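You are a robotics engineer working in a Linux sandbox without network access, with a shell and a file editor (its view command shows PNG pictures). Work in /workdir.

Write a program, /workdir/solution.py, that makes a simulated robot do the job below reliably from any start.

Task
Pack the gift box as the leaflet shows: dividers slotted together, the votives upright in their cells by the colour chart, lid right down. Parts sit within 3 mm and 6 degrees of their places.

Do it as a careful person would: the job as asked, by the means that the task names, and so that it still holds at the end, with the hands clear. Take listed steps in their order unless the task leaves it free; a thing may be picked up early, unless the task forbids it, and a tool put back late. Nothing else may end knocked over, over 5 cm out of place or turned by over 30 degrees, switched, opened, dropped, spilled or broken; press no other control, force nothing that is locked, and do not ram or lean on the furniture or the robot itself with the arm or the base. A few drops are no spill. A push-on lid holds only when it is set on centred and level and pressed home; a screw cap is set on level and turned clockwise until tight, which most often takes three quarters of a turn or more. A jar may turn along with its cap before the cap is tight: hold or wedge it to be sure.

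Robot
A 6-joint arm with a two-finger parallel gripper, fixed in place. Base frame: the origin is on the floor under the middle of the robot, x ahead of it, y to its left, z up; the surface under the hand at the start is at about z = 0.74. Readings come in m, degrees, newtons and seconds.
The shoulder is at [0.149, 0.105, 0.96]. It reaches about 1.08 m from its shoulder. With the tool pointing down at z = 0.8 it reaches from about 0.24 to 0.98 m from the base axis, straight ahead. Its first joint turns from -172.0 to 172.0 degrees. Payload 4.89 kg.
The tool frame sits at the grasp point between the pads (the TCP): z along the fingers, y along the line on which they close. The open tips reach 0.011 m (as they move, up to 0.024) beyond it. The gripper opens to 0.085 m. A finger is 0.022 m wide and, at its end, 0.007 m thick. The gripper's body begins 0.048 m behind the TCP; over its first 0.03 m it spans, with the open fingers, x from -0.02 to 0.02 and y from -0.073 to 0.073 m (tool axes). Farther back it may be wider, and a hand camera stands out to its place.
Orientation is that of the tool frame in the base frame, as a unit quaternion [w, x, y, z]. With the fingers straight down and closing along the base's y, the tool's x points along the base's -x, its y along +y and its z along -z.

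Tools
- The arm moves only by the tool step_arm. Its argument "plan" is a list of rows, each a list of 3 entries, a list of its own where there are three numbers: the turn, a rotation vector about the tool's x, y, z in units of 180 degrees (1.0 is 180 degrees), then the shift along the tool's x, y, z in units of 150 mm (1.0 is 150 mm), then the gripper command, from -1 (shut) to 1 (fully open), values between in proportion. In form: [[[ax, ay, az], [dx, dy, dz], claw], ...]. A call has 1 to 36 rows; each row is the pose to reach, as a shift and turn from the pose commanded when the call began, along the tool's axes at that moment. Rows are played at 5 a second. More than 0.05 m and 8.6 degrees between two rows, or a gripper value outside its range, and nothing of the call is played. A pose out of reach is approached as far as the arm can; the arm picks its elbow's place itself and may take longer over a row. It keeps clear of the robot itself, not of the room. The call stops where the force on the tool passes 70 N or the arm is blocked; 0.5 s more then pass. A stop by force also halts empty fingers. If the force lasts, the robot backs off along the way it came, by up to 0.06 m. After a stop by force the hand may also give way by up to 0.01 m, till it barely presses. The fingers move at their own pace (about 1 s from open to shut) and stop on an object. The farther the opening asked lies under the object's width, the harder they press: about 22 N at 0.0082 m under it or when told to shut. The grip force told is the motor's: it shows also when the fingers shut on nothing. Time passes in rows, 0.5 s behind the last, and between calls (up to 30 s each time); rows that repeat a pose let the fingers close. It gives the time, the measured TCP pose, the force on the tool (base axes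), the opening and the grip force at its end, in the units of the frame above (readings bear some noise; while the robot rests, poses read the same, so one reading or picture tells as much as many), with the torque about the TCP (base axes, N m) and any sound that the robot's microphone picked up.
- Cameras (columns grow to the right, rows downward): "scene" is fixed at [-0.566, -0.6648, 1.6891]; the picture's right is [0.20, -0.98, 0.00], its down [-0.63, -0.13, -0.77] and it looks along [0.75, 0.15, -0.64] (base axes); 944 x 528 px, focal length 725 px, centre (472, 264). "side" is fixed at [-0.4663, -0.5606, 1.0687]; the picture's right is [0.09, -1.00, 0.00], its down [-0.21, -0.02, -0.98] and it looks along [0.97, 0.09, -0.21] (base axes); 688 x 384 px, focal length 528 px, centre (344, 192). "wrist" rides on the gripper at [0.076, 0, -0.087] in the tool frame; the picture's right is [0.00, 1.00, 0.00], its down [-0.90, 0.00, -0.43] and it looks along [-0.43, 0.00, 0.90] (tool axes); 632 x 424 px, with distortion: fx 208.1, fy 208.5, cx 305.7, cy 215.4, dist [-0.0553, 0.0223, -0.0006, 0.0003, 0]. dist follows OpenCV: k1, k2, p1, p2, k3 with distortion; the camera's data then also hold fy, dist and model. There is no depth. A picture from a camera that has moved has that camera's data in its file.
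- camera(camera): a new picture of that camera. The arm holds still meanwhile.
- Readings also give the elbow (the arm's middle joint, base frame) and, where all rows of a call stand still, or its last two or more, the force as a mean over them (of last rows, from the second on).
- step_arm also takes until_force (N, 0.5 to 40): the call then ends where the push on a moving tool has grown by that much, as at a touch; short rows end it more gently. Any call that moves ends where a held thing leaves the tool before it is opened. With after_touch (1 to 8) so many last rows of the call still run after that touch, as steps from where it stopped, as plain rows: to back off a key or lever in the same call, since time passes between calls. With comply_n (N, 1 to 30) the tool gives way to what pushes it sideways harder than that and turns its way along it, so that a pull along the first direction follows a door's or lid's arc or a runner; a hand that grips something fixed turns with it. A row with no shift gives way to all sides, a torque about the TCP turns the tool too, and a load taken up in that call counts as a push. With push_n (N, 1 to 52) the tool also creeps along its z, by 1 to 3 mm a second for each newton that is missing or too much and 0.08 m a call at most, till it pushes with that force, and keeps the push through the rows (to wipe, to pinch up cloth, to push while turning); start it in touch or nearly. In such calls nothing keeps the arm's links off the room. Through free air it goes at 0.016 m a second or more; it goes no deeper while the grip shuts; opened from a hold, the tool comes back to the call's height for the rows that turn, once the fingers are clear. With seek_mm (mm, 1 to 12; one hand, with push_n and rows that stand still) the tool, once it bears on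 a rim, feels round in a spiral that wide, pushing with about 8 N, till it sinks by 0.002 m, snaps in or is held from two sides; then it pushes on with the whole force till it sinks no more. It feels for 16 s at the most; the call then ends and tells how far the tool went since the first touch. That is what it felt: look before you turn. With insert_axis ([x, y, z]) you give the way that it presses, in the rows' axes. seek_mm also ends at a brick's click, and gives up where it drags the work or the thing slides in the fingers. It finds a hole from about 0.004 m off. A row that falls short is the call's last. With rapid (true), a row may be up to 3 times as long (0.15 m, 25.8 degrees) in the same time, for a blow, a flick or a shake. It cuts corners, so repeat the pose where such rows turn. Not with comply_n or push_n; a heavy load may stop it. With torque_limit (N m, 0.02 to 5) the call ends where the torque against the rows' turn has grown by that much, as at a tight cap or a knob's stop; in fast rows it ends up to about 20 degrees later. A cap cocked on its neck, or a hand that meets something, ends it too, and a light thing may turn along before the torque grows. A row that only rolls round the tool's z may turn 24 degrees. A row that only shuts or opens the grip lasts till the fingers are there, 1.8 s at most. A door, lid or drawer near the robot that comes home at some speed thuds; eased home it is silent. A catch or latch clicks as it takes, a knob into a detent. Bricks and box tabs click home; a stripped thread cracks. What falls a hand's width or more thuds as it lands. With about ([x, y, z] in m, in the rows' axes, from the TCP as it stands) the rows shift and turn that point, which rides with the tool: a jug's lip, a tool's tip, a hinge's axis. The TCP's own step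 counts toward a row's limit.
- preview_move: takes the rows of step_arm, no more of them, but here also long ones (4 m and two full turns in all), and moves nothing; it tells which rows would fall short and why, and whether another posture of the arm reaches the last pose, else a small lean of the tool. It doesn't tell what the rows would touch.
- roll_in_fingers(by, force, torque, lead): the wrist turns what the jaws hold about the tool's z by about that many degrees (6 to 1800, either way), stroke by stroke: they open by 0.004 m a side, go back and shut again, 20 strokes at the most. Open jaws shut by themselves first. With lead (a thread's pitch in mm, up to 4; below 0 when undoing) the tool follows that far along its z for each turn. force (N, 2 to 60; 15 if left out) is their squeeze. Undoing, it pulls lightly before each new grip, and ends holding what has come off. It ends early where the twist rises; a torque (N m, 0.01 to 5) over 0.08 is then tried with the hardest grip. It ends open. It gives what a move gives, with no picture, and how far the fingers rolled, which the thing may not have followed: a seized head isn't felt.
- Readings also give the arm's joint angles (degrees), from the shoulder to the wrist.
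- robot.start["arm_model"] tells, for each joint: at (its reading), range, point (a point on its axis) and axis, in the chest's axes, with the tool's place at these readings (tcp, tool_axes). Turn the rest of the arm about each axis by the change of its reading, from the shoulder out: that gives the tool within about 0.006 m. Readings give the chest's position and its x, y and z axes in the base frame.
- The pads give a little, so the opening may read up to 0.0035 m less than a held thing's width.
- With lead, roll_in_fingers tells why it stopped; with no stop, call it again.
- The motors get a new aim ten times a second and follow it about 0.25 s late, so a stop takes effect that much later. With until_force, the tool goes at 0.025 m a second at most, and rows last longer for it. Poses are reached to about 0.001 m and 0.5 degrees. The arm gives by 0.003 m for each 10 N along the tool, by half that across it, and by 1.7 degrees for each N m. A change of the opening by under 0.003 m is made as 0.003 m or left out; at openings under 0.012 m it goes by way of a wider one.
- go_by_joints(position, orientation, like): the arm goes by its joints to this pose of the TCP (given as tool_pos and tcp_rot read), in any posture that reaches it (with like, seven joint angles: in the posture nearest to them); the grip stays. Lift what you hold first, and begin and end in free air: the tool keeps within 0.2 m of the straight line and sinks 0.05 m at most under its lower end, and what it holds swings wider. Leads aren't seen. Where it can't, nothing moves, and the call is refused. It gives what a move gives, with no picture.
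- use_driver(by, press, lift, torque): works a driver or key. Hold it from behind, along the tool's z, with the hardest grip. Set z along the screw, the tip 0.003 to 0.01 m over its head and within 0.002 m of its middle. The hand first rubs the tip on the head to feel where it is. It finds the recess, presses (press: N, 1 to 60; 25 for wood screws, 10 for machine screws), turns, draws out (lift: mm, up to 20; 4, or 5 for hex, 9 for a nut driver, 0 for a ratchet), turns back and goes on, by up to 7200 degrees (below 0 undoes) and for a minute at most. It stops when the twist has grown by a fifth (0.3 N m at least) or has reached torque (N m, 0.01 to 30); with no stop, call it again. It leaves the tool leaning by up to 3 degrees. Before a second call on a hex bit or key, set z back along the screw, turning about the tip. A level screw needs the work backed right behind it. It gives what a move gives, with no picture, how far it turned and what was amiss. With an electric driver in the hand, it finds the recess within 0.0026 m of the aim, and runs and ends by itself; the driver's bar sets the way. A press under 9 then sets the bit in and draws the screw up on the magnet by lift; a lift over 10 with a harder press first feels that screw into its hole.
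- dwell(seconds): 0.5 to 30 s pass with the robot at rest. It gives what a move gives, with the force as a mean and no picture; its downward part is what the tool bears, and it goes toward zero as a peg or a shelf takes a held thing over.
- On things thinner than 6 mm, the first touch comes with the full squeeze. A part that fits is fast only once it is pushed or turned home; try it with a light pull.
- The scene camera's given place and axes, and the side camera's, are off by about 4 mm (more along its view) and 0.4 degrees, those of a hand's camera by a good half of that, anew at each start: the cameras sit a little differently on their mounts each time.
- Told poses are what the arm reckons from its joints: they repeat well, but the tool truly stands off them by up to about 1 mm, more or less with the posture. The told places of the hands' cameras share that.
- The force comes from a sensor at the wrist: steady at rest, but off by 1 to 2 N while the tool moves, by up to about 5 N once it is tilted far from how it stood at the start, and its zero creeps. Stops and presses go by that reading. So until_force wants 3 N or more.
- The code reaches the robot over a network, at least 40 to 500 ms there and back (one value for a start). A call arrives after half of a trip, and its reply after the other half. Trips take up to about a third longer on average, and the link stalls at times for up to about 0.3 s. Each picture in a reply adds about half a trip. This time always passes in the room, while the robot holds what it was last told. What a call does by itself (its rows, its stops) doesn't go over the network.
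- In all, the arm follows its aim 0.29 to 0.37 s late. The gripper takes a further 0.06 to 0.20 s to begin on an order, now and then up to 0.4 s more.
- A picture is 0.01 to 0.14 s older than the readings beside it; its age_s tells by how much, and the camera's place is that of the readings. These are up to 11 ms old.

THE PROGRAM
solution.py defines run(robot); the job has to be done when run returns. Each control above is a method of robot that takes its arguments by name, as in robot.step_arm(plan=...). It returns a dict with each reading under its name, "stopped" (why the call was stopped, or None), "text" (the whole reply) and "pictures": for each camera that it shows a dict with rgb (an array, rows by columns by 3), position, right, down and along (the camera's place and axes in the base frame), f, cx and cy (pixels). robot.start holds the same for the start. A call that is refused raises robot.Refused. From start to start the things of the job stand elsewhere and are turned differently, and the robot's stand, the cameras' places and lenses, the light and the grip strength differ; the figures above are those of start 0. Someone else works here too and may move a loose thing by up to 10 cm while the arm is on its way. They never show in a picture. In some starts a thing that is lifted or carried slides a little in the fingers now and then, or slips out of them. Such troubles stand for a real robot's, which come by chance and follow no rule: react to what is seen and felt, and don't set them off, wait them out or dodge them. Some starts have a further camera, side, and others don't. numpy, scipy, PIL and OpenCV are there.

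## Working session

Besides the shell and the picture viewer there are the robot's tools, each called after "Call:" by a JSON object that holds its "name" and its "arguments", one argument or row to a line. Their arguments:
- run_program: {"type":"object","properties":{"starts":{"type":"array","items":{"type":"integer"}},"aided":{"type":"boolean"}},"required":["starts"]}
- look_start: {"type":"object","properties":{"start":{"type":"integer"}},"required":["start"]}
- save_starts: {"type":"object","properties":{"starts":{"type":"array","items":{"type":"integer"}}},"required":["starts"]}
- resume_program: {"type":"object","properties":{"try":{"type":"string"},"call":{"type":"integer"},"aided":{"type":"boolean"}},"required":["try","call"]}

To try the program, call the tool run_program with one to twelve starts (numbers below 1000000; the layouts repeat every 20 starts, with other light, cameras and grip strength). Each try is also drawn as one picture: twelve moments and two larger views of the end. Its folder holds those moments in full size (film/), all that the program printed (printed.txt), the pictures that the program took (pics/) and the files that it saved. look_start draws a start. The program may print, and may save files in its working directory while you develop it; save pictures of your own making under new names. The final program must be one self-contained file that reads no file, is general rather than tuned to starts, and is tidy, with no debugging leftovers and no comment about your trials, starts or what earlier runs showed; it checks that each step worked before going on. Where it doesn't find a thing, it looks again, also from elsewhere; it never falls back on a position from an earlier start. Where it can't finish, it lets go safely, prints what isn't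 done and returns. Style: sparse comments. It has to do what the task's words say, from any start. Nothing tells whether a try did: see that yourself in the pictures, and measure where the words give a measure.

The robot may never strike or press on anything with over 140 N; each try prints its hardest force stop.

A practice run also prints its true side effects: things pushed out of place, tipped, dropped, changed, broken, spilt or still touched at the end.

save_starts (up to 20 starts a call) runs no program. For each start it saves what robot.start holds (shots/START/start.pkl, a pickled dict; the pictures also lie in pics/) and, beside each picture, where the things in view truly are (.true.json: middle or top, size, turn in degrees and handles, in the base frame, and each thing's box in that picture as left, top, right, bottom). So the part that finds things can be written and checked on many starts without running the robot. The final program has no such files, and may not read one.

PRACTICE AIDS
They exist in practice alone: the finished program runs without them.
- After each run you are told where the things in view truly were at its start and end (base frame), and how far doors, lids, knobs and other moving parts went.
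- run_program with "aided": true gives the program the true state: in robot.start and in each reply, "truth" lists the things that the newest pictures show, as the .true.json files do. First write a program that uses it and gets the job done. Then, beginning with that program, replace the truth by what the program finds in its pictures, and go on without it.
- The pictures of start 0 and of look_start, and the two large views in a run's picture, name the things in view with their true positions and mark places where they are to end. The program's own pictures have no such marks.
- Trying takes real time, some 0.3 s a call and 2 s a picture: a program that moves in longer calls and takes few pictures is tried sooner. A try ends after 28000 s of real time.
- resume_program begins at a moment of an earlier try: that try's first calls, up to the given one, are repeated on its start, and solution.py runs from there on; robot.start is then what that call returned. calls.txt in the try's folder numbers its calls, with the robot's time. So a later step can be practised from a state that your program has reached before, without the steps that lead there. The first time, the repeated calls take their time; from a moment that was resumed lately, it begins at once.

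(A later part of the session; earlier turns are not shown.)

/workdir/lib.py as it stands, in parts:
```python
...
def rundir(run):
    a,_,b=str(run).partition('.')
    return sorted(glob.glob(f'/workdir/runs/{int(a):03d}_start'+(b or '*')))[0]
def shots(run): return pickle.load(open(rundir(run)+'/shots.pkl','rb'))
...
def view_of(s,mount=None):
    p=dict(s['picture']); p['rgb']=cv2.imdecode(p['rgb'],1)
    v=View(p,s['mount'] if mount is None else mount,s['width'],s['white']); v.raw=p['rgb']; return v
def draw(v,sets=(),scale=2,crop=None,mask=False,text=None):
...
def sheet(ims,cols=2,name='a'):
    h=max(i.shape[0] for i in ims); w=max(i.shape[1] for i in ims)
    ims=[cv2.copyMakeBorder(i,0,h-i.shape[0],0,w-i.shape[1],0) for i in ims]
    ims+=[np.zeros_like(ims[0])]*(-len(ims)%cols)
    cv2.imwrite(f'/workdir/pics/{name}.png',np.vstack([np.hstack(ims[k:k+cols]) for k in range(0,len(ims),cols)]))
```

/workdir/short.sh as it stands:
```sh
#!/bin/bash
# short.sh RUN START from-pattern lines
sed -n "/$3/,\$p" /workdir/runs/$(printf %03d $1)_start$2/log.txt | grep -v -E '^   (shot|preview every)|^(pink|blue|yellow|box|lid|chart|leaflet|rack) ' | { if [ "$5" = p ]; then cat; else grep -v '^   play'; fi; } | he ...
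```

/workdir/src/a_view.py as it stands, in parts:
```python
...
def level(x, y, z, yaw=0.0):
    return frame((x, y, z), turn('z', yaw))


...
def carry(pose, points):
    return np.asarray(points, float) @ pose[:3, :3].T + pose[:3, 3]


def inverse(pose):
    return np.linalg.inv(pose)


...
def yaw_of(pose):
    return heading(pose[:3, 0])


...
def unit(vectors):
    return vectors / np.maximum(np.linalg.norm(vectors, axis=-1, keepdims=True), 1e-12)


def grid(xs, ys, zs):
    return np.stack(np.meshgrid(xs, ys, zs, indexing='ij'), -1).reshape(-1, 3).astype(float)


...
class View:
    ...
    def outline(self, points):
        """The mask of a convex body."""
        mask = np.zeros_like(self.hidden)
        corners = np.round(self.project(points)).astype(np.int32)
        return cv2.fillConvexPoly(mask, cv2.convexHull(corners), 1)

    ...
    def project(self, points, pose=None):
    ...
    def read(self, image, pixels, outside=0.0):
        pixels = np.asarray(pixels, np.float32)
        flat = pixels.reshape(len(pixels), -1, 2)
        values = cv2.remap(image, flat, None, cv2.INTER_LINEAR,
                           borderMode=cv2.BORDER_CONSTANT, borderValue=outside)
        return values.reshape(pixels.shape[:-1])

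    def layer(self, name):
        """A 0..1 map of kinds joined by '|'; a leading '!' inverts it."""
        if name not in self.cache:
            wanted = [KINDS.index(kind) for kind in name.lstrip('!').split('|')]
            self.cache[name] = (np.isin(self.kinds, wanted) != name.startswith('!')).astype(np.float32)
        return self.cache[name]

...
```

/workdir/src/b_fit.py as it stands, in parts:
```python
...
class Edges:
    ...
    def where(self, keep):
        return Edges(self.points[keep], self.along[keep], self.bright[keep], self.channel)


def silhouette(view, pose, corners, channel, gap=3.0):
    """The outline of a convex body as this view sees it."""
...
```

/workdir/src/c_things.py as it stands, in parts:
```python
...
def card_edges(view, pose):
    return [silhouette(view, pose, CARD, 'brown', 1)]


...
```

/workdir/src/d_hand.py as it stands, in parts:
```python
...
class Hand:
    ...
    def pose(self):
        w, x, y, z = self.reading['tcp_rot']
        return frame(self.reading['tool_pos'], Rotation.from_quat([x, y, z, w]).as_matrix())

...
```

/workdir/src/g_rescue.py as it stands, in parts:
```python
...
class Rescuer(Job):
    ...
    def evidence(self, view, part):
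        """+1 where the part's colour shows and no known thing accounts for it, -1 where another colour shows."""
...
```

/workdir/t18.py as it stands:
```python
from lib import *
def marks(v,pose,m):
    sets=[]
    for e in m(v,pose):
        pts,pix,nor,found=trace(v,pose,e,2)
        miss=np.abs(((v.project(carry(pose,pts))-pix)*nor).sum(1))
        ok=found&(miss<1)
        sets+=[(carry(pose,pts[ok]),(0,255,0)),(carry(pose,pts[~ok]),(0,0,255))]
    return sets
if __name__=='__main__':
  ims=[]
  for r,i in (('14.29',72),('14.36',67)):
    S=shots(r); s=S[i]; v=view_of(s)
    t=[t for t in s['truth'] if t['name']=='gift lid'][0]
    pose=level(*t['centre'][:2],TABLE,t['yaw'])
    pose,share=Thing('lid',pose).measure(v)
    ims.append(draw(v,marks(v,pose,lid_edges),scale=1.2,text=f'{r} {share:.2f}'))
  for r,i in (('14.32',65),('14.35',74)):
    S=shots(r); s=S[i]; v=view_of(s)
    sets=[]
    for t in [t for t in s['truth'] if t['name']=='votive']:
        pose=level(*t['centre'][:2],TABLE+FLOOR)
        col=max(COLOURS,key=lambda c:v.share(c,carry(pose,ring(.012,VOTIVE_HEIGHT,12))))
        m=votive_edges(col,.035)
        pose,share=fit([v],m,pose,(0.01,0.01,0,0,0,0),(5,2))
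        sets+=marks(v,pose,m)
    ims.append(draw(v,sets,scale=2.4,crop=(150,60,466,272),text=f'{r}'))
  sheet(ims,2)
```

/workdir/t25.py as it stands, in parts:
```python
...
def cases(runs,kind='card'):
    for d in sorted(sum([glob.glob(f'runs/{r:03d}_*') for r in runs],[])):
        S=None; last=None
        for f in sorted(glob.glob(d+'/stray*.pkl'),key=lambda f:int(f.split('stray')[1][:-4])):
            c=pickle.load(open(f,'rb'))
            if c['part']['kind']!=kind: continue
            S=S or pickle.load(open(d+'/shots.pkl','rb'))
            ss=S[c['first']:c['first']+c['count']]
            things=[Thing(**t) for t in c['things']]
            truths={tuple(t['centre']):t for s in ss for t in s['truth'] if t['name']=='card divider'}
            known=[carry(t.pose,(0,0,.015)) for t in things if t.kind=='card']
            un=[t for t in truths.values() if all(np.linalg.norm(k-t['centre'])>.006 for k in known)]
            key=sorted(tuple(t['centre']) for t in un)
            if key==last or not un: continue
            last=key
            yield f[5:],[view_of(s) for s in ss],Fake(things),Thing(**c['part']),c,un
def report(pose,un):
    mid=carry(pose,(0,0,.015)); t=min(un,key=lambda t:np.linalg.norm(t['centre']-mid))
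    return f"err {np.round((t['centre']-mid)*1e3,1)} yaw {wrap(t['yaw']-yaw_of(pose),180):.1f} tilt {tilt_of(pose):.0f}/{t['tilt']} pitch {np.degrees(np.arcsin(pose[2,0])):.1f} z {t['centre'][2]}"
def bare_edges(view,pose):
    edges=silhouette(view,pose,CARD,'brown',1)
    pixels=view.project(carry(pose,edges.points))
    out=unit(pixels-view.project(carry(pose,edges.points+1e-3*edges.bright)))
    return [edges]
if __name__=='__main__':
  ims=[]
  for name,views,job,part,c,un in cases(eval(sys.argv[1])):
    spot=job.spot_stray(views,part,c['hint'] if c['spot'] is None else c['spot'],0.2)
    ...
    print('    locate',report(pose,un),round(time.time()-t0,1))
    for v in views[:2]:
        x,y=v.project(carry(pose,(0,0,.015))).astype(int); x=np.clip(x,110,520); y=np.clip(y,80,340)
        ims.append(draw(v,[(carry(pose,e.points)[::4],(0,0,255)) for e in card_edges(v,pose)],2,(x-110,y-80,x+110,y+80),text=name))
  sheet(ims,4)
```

View /workdir/pics/a.png

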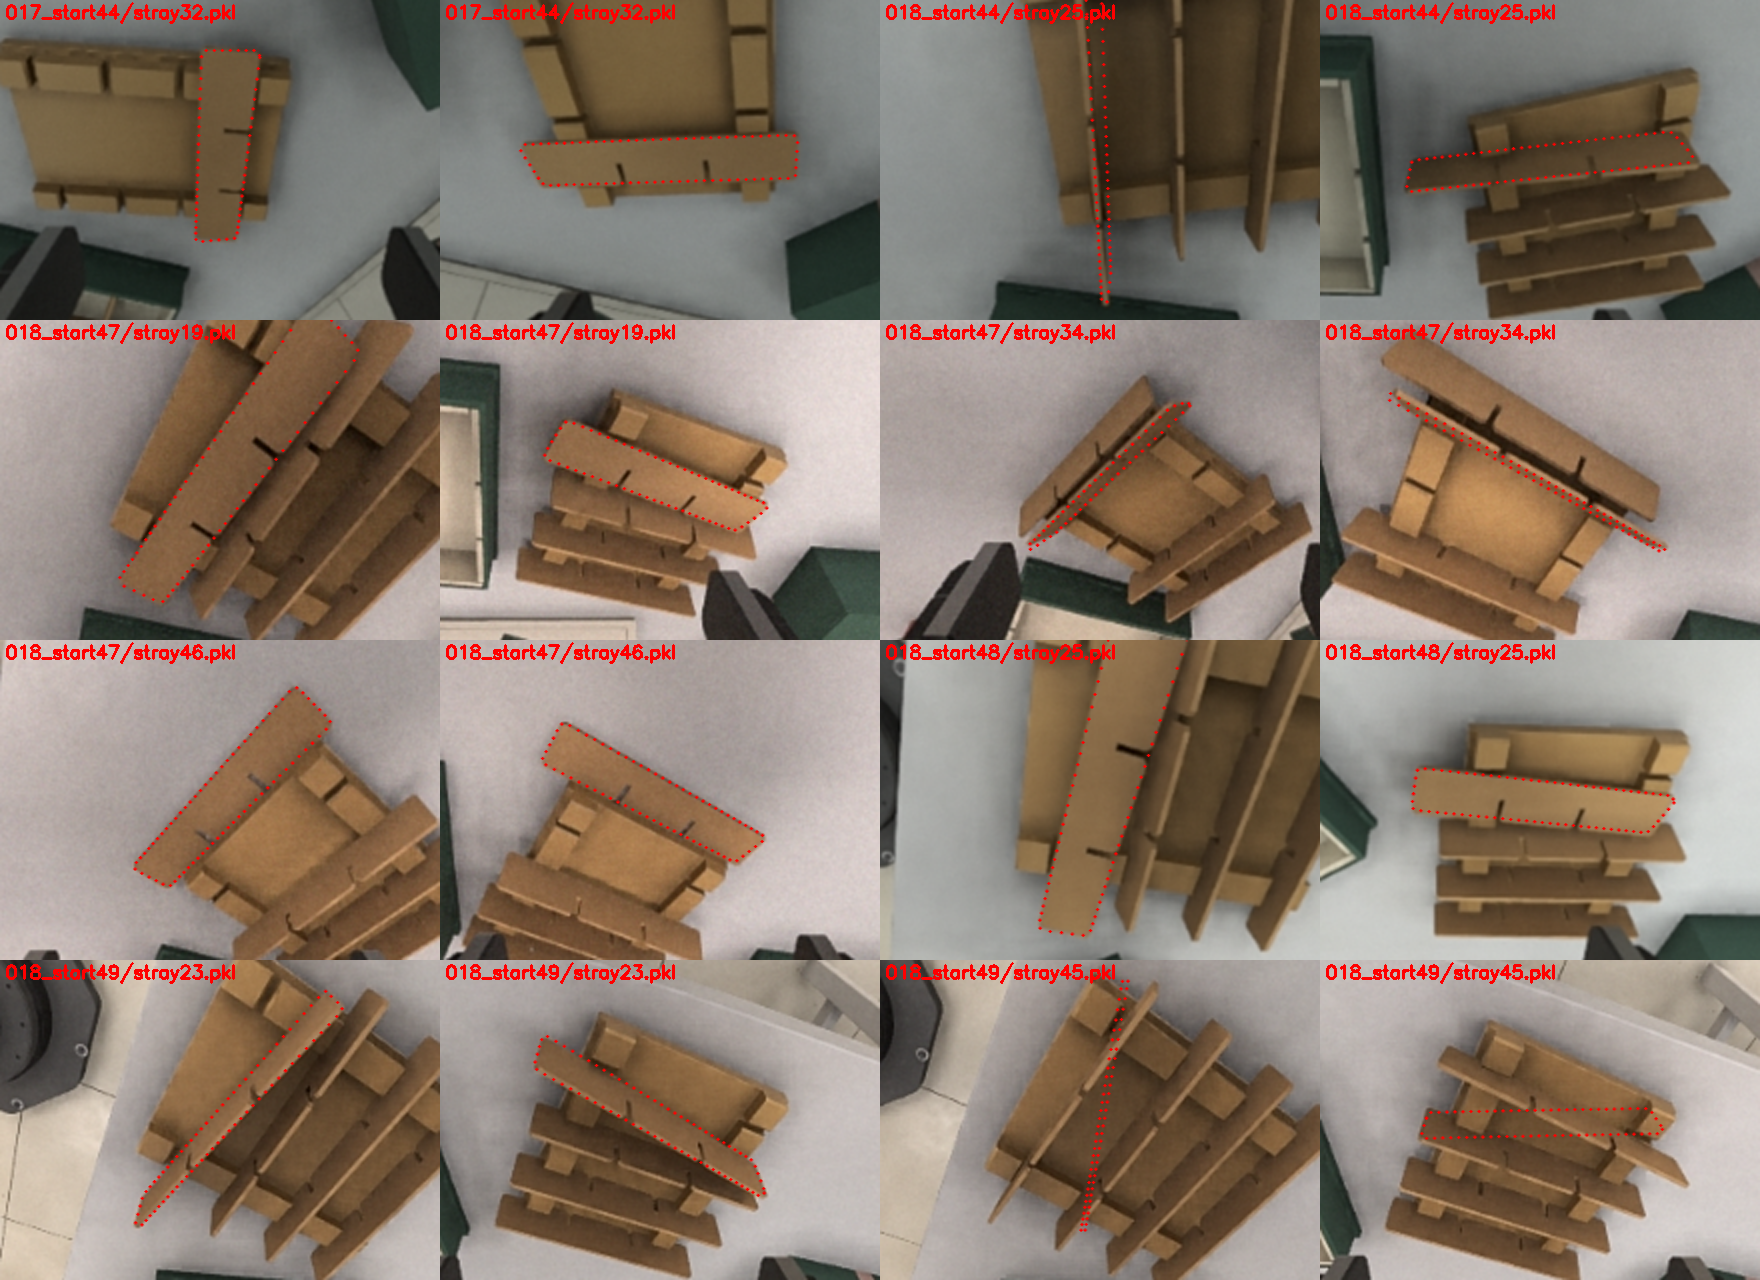

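```bash
cd /workdir && cat > t26.py <<'EOF'
from t25 import *
ims=[]
for name,views,job,part,c,un in cases([18]):
    if name not in ('018_start49/stray45.pkl','018_start44/stray25.pkl'): continue
    for v in views:
        e=job.evidence(v,part); v.raw=v.raw.copy(); v.raw[e>0]=(0,255,0)
        x,y=v.project(np.array(un[0]['centre'])).astype(int); x=np.clip(x,110,520); y=np.clip(y,100,320)
        ims.append(draw(v,[],2,(x-110,y-100,x+110,y+100),text=name))
sheet(ims,4)
EOF
python3 t26.py
```

```text
(no output)
```

View /workdir/pics/a.png

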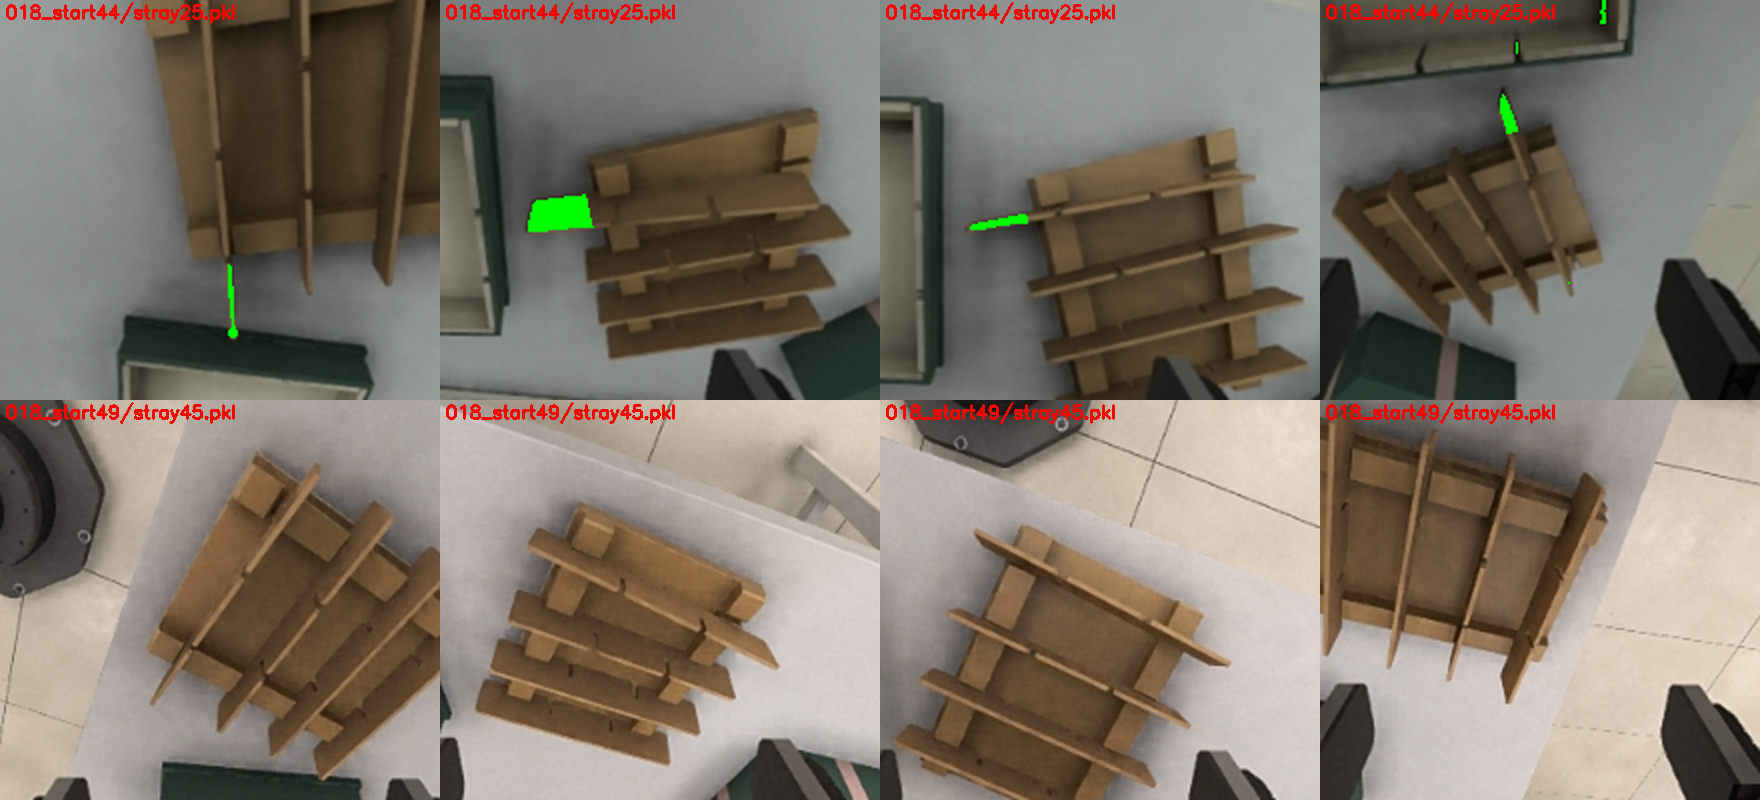

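```bash
cd /workdir && ./short.sh 18 49 'seated' 400 | sed -n '1,32p' | cut -c1-150; python3 stats.py 15 2>/dev/null | grep -i -E 'slot|dip|divider'
```

```text
  seated [ 0.1 -0.  -4.7] [-0.6, 1.0, 5.6]
  refit rack 0.67 shift [-1.1  0.9  0.6] 2.45 #34 [truth-est [ 0.8 -0.2 -0.6] yaw 0.5 tilt 0]
  slot -0.06 1.0 1.0 [0.02 0.01] 0.5 #34 [truth-est [ 0.4 -0.4 -0.7] yaw 0.5 tilt 180]
  slot -0.02 1.0 1.0 [0.02 0.03] 0.6 #34 [truth-est [ 0.3  0.5 -0.6] yaw 0.5 tilt 180]
  slot 0.02 1.0 1.0 [0.33 0.39] 0.4 #34 [truth-est [ 0.2  0.1 -0.5] yaw 0.6 tilt 0]
  slot 0.06 1.0 1.0 [0.41 0.29] 0.6 #34 [truth-est [ 0.7  0.4 -0.6] yaw 0.5 tilt 0]
PACK divider (slots up)
  sight divider (slots up) 1.0 [-0.1 -0.2 -0. ] 0.3 #35 [truth-est [ 0.7  0.6 -0.5] yaw 0.5 tilt 0]
  sight divider (slots up) 1.0 [-0.1 -0.1 -0.2] 0.1 #36 [truth-est [ 0.7  0.8 -0.4] yaw 0.5 tilt 0]
  grip 0.0024 33.1
DROPPED divider (slots up) 0.01 181.4
SETBACK the divider (slots up) slipped out of the fingers
  refit rack 0.68 shift [-0.2  0.   0.4] 2.52 #40 [truth-est [ 1.  -0.2 -0.4] yaw 0.5 tilt 0]
  slot -0.06 1.0 1.0 [0.02 0.01] 0.6 #40 [truth-est [ 0.4 -0.1 -0.5] yaw 0.5 tilt 180]
  slot -0.02 1.0 1.0 [0.07 0.02] 0.7 #40 [truth-est [ 0.4  0.5 -0.4] yaw 0.6 tilt 180]
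  slot 0.02 1.0 1.0 [0.37 0.36] 0.3 #40 [truth-est [ 0.2  0.2 -0.4] yaw 0.6 tilt 0]
  slot 0.06 0.96 0.99 [0.06 0.11] 2.7 #40 [truth-est [-1.9 -2.   5.6] yaw 0.4 tilt 10]
  stray density 0.0 -0.047 -0.68
  stray density 0.0 -0.197 -0.83
  stray density 0.0 0.303 -0.33
SETBACK the divider (slots up) was not found 231.8
  refit rack 0.67 shift [ 0.1 -0.2  0.5] 2.48 #52 [truth-est [ 0.8  0.  -0.5] yaw 0.5 tilt 0]
  slot -0.06 1.0 1.0 [0.01 0.04] 0.4 #52 [truth-est [ 0.6  0.  -0.5] yaw 0.5 tilt 180]
  slot -0.02 1.0 1.0 [0.02 0.04] 0.2 #52 [truth-est [ 0.4  0.7 -0.4] yaw 0.5 tilt 180]
  slot 0.02 1.0 1.0 [0.4  0.35] 0.6 #52 [truth-est [ 0.3  0.4 -0.3] yaw 0.5 tilt 0]
  slot 0.06 0.96 1.0 [0.04 0.13] 1.7 #52 [truth-est [-1.7 -1.9  5.5] yaw 0.3 tilt 10]
  stray density 0.0 -0.047 -0.68
  stray density 0.0 -0.197 -0.83
  stray density 0.0 0.303 -0.33
SETBACK the divider (slots up) was not found 281.7
  refit rack 0.67 shift [-0.1  0.2  0.6] 2.48 #64 [truth-est [ 0.9 -0.1 -0.6] yaw 0.5 tilt 0]
  slot -0.06 1.0 1.0 [0.02 0.02] 0.3 #64 [truth-est [ 0.6 -0.2 -0.6] yaw 0.6 tilt 180]
dip down               n=  10 low 0.01 0.01 0.01 0.02 (15.32) med 0.03 high 0.03 0.03 0.04 (15.35)
dip up                 n=  10 low 0.27 0.29 0.32 0.32 (15.35) med 0.34 high 0.37 0.39 0.39 (15.35)
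sight divider          n=  32 low 0.99 1.00 1.00 1.00 (15.35) med 1.00 high 1.00 1.00 1.00 (15.36)
sight shift divider    n=  32 low 0.14 0.20 0.22 0.22 (15.36) med 0.51 high 1.78 1.84 2.64 (15.29)
slot ends              n=  20 low 1.00 1.00 1.00 1.00 (15.29) med 1.00 high 1.00 1.00 1.00 (15.36)
slot share             n=  20 low 0.98 0.98 1.00 1.00 (15.35) med 1.00 high 1.00 1.00 1.00 (15.36)
```

```bash
cd /workdir && python3 - <<'EOF'
s=open('t25.py').read()
s=s.replace("known=[carry(t.pose,(0,0,.015)) for t in things if t.kind=='card']",
"""things=[t for t in things if t.kind!='card' or not truths or min(np.linalg.norm(carry(t.pose,(0,0,.015))-u['centre']) for u in truths.values())<.004 or t.pose[2,3]<TABLE+.01]
            known=[carry(t.pose,(0,0,.015)) for t in things if t.kind=='card']""")
a=s.index('def bare_edges'); b=s.index("if __name__")
s=s[:a]+'''def bare_edges(view,pose):
    edges=silhouette(view,pose,CARD,'brown',1)
    world=carry(pose,edges.points)
    pixels=view.project(world)
    normal=unit(view.project(world+1e-4*edges.along@pose[:3,:3].T)-pixels)[:,::-1]*(1,-1)
    outside=np.minimum(*[view.read(view.layer(WOOD),pixels+k*normal) for k in (-5,5)])
    return [edges.where(outside<0.3)]
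'''+s[b:]
s=s.replace("""    for v in views[:2]:""","""    pose,share=fit(views,bare_edges,pose,ANYHOW,(4,3,2,1.5)); print('    fit   ',report(pose,un),round(share,2))
    for v in views[:2]:""").replace("for e in card_edges(v,pose)","for e in bare_edges(v,pose)").replace('[::4]','[::2]')
open('t25.py','w').write(s)
EOF
python3 t25.py '[16,17,18]'
```

```text
017_start44/stray32.pkl 1   stray density 0.37 0.591 -0.213 [ 0.613 -0.154  0.763] 90
    locate err [-0.3  1.2 -0.1] yaw -0.3 tilt 80/90 pitch 0.5 z 0.763 2.2
    fit    err [-0.1  0.8 -0.3] yaw -0.2 tilt 88/90 pitch 0.0 z 0.763 0.93
018_start44/stray25.pkl 1   stray density 0.06 0.487 -0.192 [ 0.508 -0.141  0.771] 6
    locate err [-3.3  0.7  5.7] yaw 1.6 tilt 175/6 pitch 2.1 z 0.771 2.0
    fit    err [-0.8  0.   0.2] yaw -0.0 tilt 175/6 pitch 5.1 z 0.771 0.96
018_start47/stray19.pkl 1   stray density 0.31 0.639 -0.285 [ 0.693 -0.256  0.763] 90
    locate err [-0.5 -1.2  0.3] yaw -0.1 tilt 98/90 pitch -0.5 z 0.763 2.3
    fit    err [-0.1 -1.4 -0.4] yaw -0.4 tilt 90/90 pitch -0.0 z 0.763 0.97
018_start47/stray34.pkl 2   stray density 0.23 0.744 -0.184 [ 0.676 -0.209  0.755] 14
    locate err [ 0.2  0.3 -0.8] yaw -0.2 tilt 149/38 pitch -0.0 z 0.77 2.3
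    fit    err [ 0.5 -1.1 -0.5] yaw -0.1 tilt 143/38 pitch 0.0 z 0.77 0.97
018_start47/stray46.pkl 2   stray density 0.59 0.668 -0.196 [ 0.67  -0.197  0.741] 90
    locate err [-0.2 -0.   1.6] yaw -0.5 tilt 98/90 pitch -0.4 z 0.741 2.2
    fit    err [ 0.4 -0.7 -0.5] yaw -0.5 tilt 93/90 pitch -0.0 z 0.741 0.98
018_start48/stray25.pkl 1   stray density 0.39 0.432 -0.183 [ 0.471 -0.138  0.763] 90
    locate err [-0.3  0.4  0.1] yaw 0.2 tilt 101/90 pitch -0.4 z 0.763 2.1
    fit    err [-0.5  0.  -0.5] yaw 0.2 tilt 92/90 pitch -0.3 z 0.763 0.97
018_start49/stray23.pkl 1   stray density 0.03 0.452 -0.14 [ 0.506 -0.11   0.777] 0
    locate err [-0.1  0.6  2.8] yaw 0.2 tilt 1/0 pitch -0.1 z 0.777 2.1
    fit    err [ 0.3 -0.1 -0.4] yaw 0.3 tilt 0/0 pitch -0.3 z 0.777 0.94
018_start49/stray45.pkl 1   stray density 0.08 0.553 -0.062 [ 0.506 -0.098  0.773] 10
    locate err [-26.6  21.   14.8] yaw -28.3 tilt 164/10 pitch -12.2 z 0.773 2.0
    fit    err [-27.2  21.9  15.8] yaw -28.5 tilt 158/10 pitch -13.8 z 0.773 0.3
```

```bash
cd /workdir && cat > t27.py <<'EOF'
from t18 import *
import re
PARTS=[grid([-0.06, 0.06], [-0.08, 0.08], [0, 0.008])]+[grid([s*0.043,s*0.056], [-0.08, 0.08], [0.008, 0.022]) for s in (1,-1)]
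def new_edges(view,pose):
    inner=cv2.erode(np.bitwise_or.reduce([view.outline(carry(pose,p)) for p in PARTS]),np.ones((5,5)))
    return [e.where(view.read(np.float32(inner),view.project(carry(pose,e.points)))<0.5) for e in (silhouette(view,pose,p,'brown') for p in PARTS)]
ims=[];rng=np.random.default_rng(0)
for r in ('17.44','18.44','18.47','18.48','18.49','15.29','15.35'):
    S=shots(r); seen=set()
    for l in open(rundir(r)+'/log.txt'):
        if m:=re.match(r'  refit rack.*#(\d+)',l):
            s=S[int(m[1])]; t=[t for t in s['truth'] if t['name']=='divider rack']
            key=str([x['centre'] for x in s['truth'] if 'divider' in x['name']])
            if not t or key in seen: continue
            seen.add(key); t=t[0]; v=view_of(s); true=level(*t['centre'][:2],TABLE,t['yaw'])
            res=[]
            for k in range(3):
                start=true@level(rng.uniform(-.006,.006),rng.uniform(-.015,.015),0,rng.uniform(-4,4))
                t0=time.time()
                fits=[fit([v],new_edges,start@level(0,y,0),(0.01,0.01,0.0005,0,0,0.1),(10,5,2)) for y in (0,-.012,.012)]
                p,sh=max(fits,key=lambda f:f[1]); d=inverse(true)@p
                res.append(f'{d[0,3]*1e3:.1f} {d[1,3]*1e3:.1f} {yaw_of(d):.1f} '+'/'.join(f'{f[1]:.2f}' for f in fits))
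            print(r,m[1],' | '.join(res),round(time.time()-t0,2))
            if r in('18.47','17.44'): ims.append(draw(v,marks(v,p,new_edges),1.3,(130,0,480,330),text=r+' '+m[1]))
sheet(ims[:8],4)
EOF
python3 t27.py; head -30 slides.py
```

```text
17.44 12 0.2 -0.4 -0.7 0.68/0.52/0.68 | 0.2 -0.4 -0.6 0.68/0.68/0.60 | 0.2 -0.4 -0.7 0.68/0.68/0.60 0.1
17.44 31 0.4 -0.4 -0.7 0.82/0.82/0.57 | 0.4 -0.4 -0.7 0.83/0.51/0.82 | 0.4 -0.4 -0.7 0.82/0.82/0.57 0.09
18.44 12 0.3 -0.4 -0.6 0.68/0.53/0.57 | 0.3 -0.4 -0.6 0.68/0.68/0.60 | 0.3 -0.4 -0.6 0.68/0.54/0.69 0.11
18.44 18 0.0 -0.5 -0.6 0.66/0.66/0.51 | 0.0 -0.5 -0.6 0.66/0.50/0.66 | 0.0 -0.5 -0.6 0.66/0.48/0.54 0.1
18.44 24 0.1 0.5 -0.6 0.57/0.68/0.50 | 0.1 0.5 -0.6 0.68/0.68/0.57 | 0.1 0.5 -0.6 0.68/0.51/0.68 0.1
18.44 32 1.5 -18.0 0.1 0.41/0.38/0.38 | 1.4 -0.2 0.1 0.14/0.38/0.13 | 1.4 18.6 0.1 0.40/0.38/0.40 0.09
18.44 33 1.6 -18.0 0.1 0.38/0.38/0.38 | 1.5 -0.3 0.1 0.39/0.38/0.38 | 1.5 -18.0 0.1 0.39/0.38/0.38 0.09
18.44 37 -0.2 0.5 0.2 0.68/0.51/0.67 | -0.2 0.5 0.2 0.55/0.67/0.58 | -0.2 0.5 0.2 0.68/0.67/0.58 0.1
18.47 12 -0.4 -0.8 0.6 0.57/0.66/0.56 | -0.4 -0.8 0.6 0.66/0.66/0.56 | -0.4 -0.8 0.6 0.66/0.51/0.55 0.1
18.47 18 -0.4 -0.9 0.7 0.56/0.56/0.43 | -0.4 -0.9 0.7 0.56/0.56/0.36 | -0.4 -0.9 0.7 0.56/0.36/0.56 0.1
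18.47 33 -0.1 1.1 0.0 0.54/0.62/0.49 | -0.1 1.1 0.0 0.55/0.62/0.49 | -0.1 1.1 0.0 0.55/0.62/0.49 0.09
18.47 41 -1.3 -20.7 0.7 0.18/0.46/0.33 | -1.6 4.8 0.9 0.49/0.50/0.13 | -1.7 4.9 0.9 0.51/0.46/0.51 0.09
18.47 45 -0.4 -1.4 0.6 0.65/0.65/0.50 | -0.4 -1.4 0.6 0.65/0.65/0.50 | -0.4 -1.4 0.6 0.65/0.65/0.57 0.09
18.48 12 -0.7 1.0 0.2 0.70/0.70/0.62 | -0.7 1.0 0.3 0.70/0.55/0.69 | -0.7 1.0 0.3 0.70/0.55/0.70 0.07
18.48 24 -0.7 1.2 0.3 0.56/0.44/0.56 | -0.6 1.2 0.3 0.56/0.57/0.45 | -0.7 1.2 0.3 0.56/0.44/0.45 0.06
18.49 12 0.2 0.3 -0.4 0.67/0.67/0.58 | 0.2 0.3 -0.4 0.67/0.52/0.67 | 0.2 0.3 -0.4 0.68/0.67/0.57 0.06
18.49 18 0.4 -0.0 -0.4 0.55/0.67/0.49 | 0.4 -0.0 -0.4 0.67/0.53/0.67 | 0.4 -0.0 -0.4 0.67/0.54/0.67 0.07
18.49 30 -0.3 -17.3 -0.1 0.40/0.45/0.39 | -0.3 -17.3 -0.1 0.45/0.44/0.40 | -0.3 -17.3 -0.1 0.40/0.45/0.39 0.06
18.49 34 0.4 -1.0 -0.6 0.61/0.69/0.61 | 0.4 -1.0 -0.5 0.69/0.54/0.69 | 0.4 -1.0 -0.6 0.69/0.54/0.61 0.07
18.49 40 0.5 -0.9 -0.5 0.70/0.54/0.70 | 0.5 -0.9 -0.5 0.57/0.70/0.47 | 0.5 -0.9 -0.5 0.47/0.70/0.47 0.06
15.29 12 -0.5 -0.1 -0.2 0.68/0.55/0.68 | -0.5 -0.1 -0.2 0.68/0.68/0.58 | -0.5 -0.1 -0.2 0.55/0.68/0.58 0.09
15.35 13 -0.7 -1.5 0.2 0.69/0.53/0.69 | -0.7 -1.5 0.2 0.69/0.53/0.69 | -0.7 -1.5 0.2 0.53/0.53/0.69 0.1
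from lib import *
# in-hand truth: part centre in the tool frame, from the grip to the release
for run in sys.argv[1:]:
  for d in sorted(glob.glob(f'runs/{int(run):03d}_*')):
    P=pickle.load(open(d+'/plays.pkl','rb')); L=open(d+'/log.txt').read().splitlines()
    ref=None; out=[]; n=0
    for p in P:
        if not p['truth']: continue
        grip='gripper_force' ; f=float(p['text'].split('gripper_force: ')[1].split()[0])
        if f>6:
            t=min(p['truth'],key=lambda t:np.linalg.norm(np.array(t['centre'])-carry(p['pose'],[0,0,.02])))
            loc=carry(inverse(p['pose']),t['centre'])*1e3; tilt=min(t['tilt'],180-t['tilt']); yaw=wrap(t['yaw']-facing(p['pose']))
            if ref is None: ref=(loc,tilt,yaw); n+=1
            elif np.linalg.norm(loc-ref[0])>1.9 or abs(tilt-ref[1])>1 or abs(wrap(yaw-ref[2]))>2:
                out.append(f"{n}:{t['name'][:6]} t={p['t']} d={np.round(loc-ref[0],0)} tilt {tilt} dyaw {wrap(yaw-ref[2]):.0f} w={p['width']}"); ref=(loc,tilt,yaw)
        else: ref=None
    print(d,n,'grips'); [print('   ',o) for o in out]
    for p in P:
        for l in p['text'].splitlines():
            if any(w in l for w in ('sound','thud','click','left','slip','heard')): print('    !',p['t'],l)
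```

View /workdir/pics/a.png

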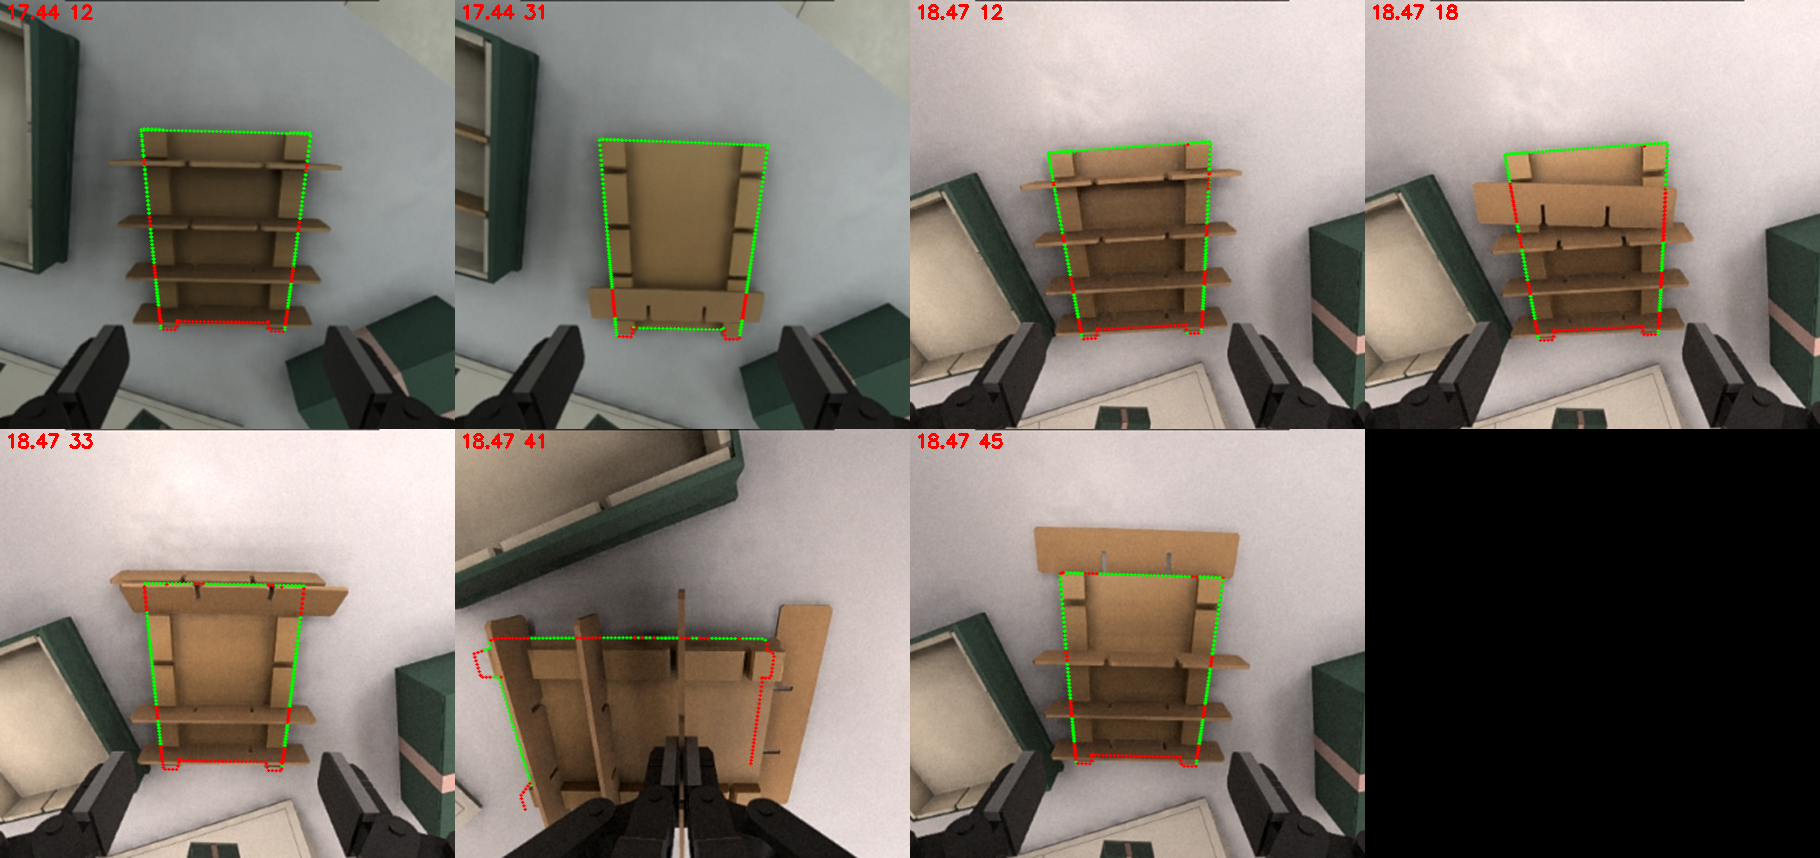

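```bash
cd /workdir && cat > t28.py <<'EOF'
from t18 import *
def mk(h,x0=.043,x1=.056,z=.022,b=.08,bx=.06,bz=.008):
    PARTS=[grid([-bx, bx], [-b, b], [0, bz])]+[grid([s*x0,s*x1], [-h, h], [bz, z]) for s in (1,-1)]
    def new_edges(view,pose):
        inner=cv2.erode(np.bitwise_or.reduce([view.outline(carry(pose,p)) for p in PARTS]),np.ones((5,5)))
        return [e.where(view.read(np.float32(inner),view.project(carry(pose,e.points)))<0.5) for e in (silhouette(view,pose,p,'brown') for p in PARTS)]
    return new_edges
data=[]
for r,i in (('18.44',32),('18.49',30),('17.44',31),('17.44',33),('17.44',32),('17.44',35)):
    s=shots(r)[i]; t=[t for t in s['truth'] if t['name']=='divider rack'][0]; data.append((view_of(s),level(*t['centre'][:2],TABLE,t['yaw'])))
print(t)
for kw in [dict(h=h) for h in (.08,.078,.077,.076,.075,.074,.072)]+[dict(h=.076,x1=x) for x in (.054,.055,.057,.058)]+[dict(h=.076,z=x) for x in (.02,.021,.023)]+[dict(h=.076,bz=x) for x in (.006,.007,.009,.01)]:
    print(kw,[round(fit([v],mk(**kw),p,(0.01,0.01,0.0005,0,0,0.1),(3,2))[1],2) for v,p in data])
m=mk(.076)
sheet([draw(v,marks(v,fit([v],m,p,(0.01,0.01,0.0005,0,0,0.1),(3,2))[0],m),1.6,(100,0,560,380)) for v,p in data[:4]],2)
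EOF
python3 t28.py
```

```text
{'name': 'divider rack', 'centre': [0.571, -0.137, 0.751], 'size': [0.12, 0.16, 0.022], 'yaw': -109.0, 'tilt': 0, 'foot_top_z': [0.74, 0.762]}
{'h': 0.08} [0.39, 0.4, 0.82, 0.71, 0.67, 0.64]
{'h': 0.078} [0.35, 0.34, 0.83, 0.71, 0.56, 0.55]
{'h': 0.077} [0.35, 0.36, 0.85, 0.72, 0.58, 0.54]
{'h': 0.076} [0.36, 0.37, 0.84, 0.68, 0.54, 0.54]
{'h': 0.075} [0.36, 0.37, 0.81, 0.68, 0.54, 0.54]
{'h': 0.074} [0.36, 0.37, 0.82, 0.67, 0.56, 0.53]
{'h': 0.072} [0.37, 0.38, 0.81, 0.68, 0.56, 0.54]
{'h': 0.076, 'x1': 0.054} [0.36, 0.39, 0.72, 0.64, 0.55, 0.67]
{'h': 0.076, 'x1': 0.055} [0.36, 0.39, 0.69, 0.81, 0.51, 0.53]
{'h': 0.076, 'x1': 0.057} [0.36, 0.34, 0.72, 0.67, 0.52, 0.52]
{'h': 0.076, 'x1': 0.058} [0.36, 0.36, 0.39, 0.61, 0.48, 0.44]
{'h': 0.076, 'z': 0.02} [0.37, 0.39, 0.8, 0.74, 0.53, 0.54]
{'h': 0.076, 'z': 0.021} [0.37, 0.37, 0.82, 0.76, 0.54, 0.53]
{'h': 0.076, 'z': 0.023} [0.36, 0.35, 0.83, 0.68, 0.53, 0.53]
{'h': 0.076, 'bz': 0.006} [0.37, 0.36, 0.75, 0.67, 0.54, 0.54]
{'h': 0.076, 'bz': 0.007} [0.37, 0.35, 0.81, 0.68, 0.52, 0.54]
{'h': 0.076, 'bz': 0.009} [0.38, 0.37, 0.83, 0.77, 0.65, 0.64]
{'h': 0.076, 'bz': 0.01} [0.37, 0.37, 0.81, 0.72, 0.68, 0.68]
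```

View /workdir/pics/a.png

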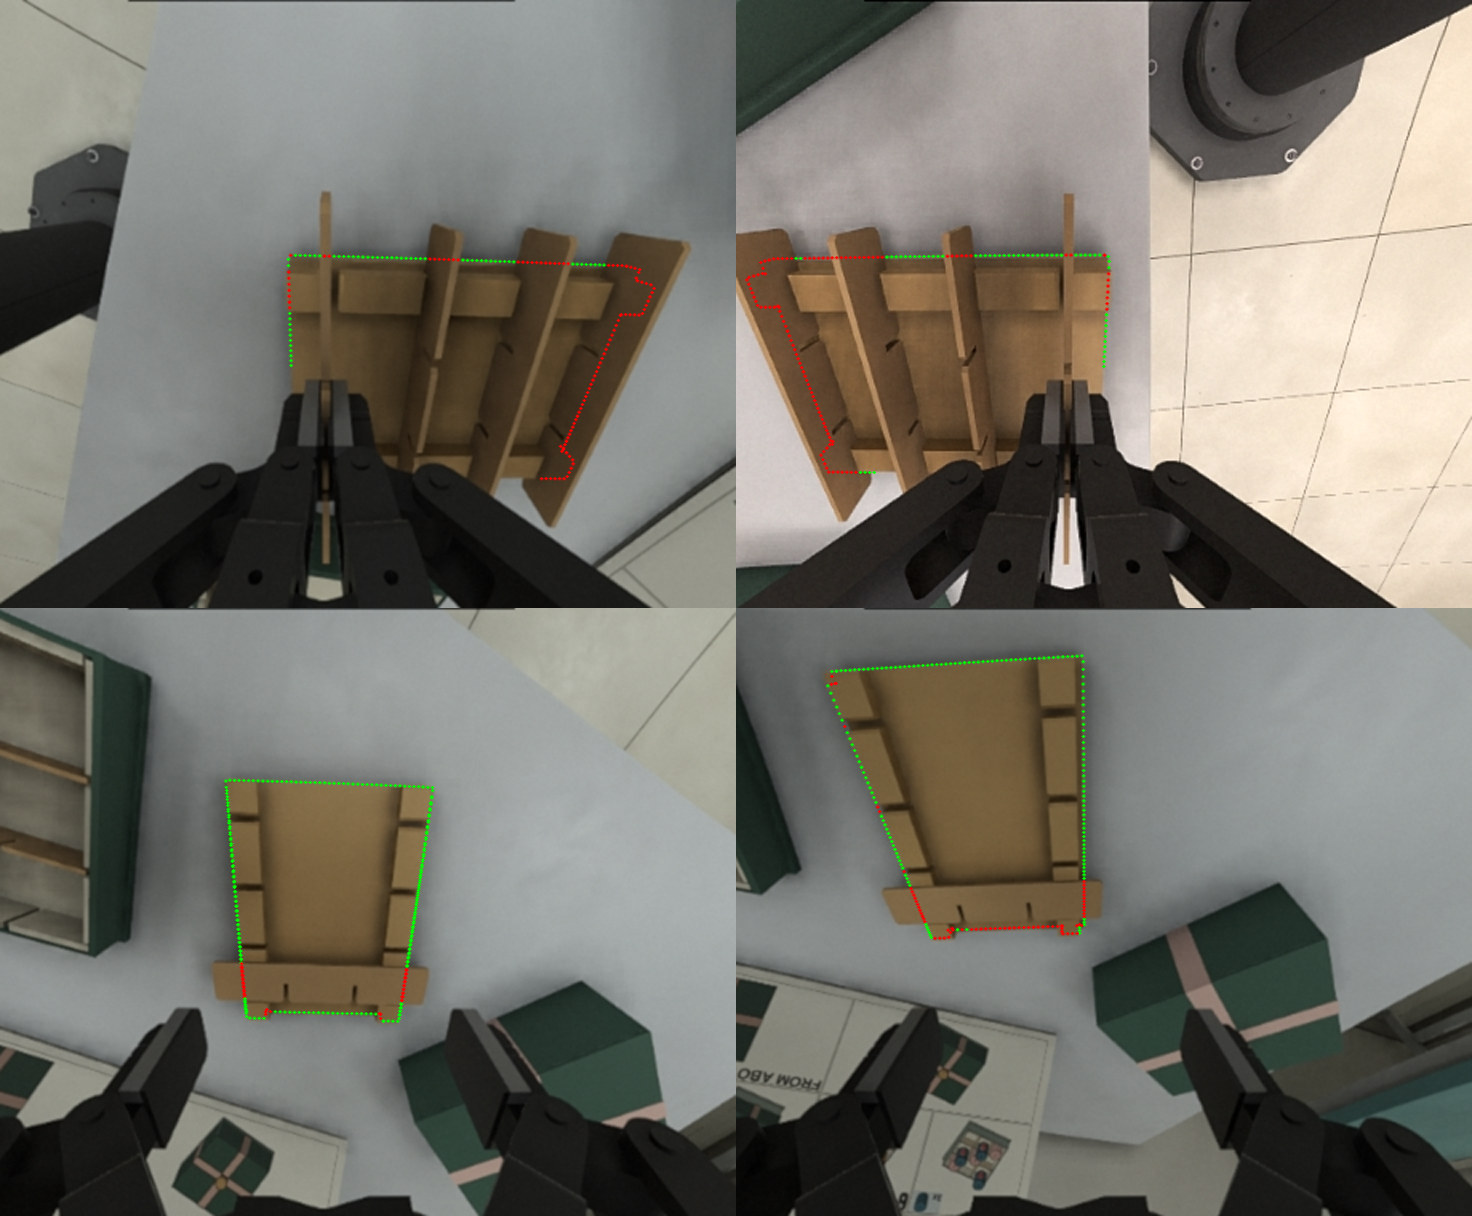

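```bash
cd /workdir && cat > t28.py <<'EOF'
from t18 import *
def mk(h,x0,x1,z,b,bx,bz):
    PARTS=[grid([-bx, bx], [-b, b], [0, bz])]+[grid([s*x0,s*x1], [-h, h], [bz, z]) for s in (1,-1)]
    def new_edges(view,pose):
        inner=cv2.erode(np.bitwise_or.reduce([view.outline(carry(pose,p)) for p in PARTS]),np.ones((5,5)))
        return [e.where(view.read(np.float32(inner),view.project(carry(pose,e.points)))<0.5) for e in (silhouette(view,pose,p,'brown') for p in PARTS)]
    return new_edges
groups=[]
for r,idx in (('17.44',(31,32,33,34,35,36,37)),('15.29',(26,27,28)),('15.35',(27,28,29))):
    S=shots(r); vs=[]
    for i in idx:
        t=[t for t in S[i]['truth'] if t['name']=='divider rack']
        if t: vs.append(view_of(S[i])); T=t[0]
    groups.append((vs,level(*T['centre'][:2],TABLE,T['yaw'])))
kw=dict(h=.077,x0=.043,x1=.056,z=.022,b=.08,bx=.06,bz=.011)
def score(kw): return np.mean([fit(vs,mk(**kw),p,(0.01,0.01,0.0005,0,0,0.1),(3,2))[1] for vs,p in groups])
best=score(kw); print(best)
for step in (.002,.001,.001,.0005):
    for k in kw:
        for s in (1,-1):
            while True:
                t=dict(kw); t[k]=round(t[k]+s*step,4); sc=score(t)
                if sc>best+1e-3: best,kw=sc,t
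                else: break
    print(round(best,3),kw)
m=mk(**kw); vs,p=groups[0]; p=fit(vs,m,p,(0.01,0.01,0.0005,0,0,0.1),(3,2))[0]
sheet([draw(v,marks(v,p,m),1.6,(100,0,560,330)) for v in (vs[1],vs[2],vs[4],vs[6])],2)
EOF
python3 t28.py
```

```text
0.5956489815771764
0.689 {'h': 0.079, 'x0': 0.041, 'x1': 0.056, 'z': 0.02, 'b': 0.08, 'bx': 0.06, 'bz': 0.009}
0.726 {'h': 0.08, 'x0': 0.04, 'x1': 0.056, 'z': 0.019, 'b': 0.08, 'bx': 0.06, 'bz': 0.009}
0.726 {'h': 0.08, 'x0': 0.04, 'x1': 0.056, 'z': 0.019, 'b': 0.08, 'bx': 0.06, 'bz': 0.009}
0.756 {'h': 0.08, 'x0': 0.04, 'x1': 0.056, 'z': 0.019, 'b': 0.0805, 'bx': 0.06, 'bz': 0.0085}
```

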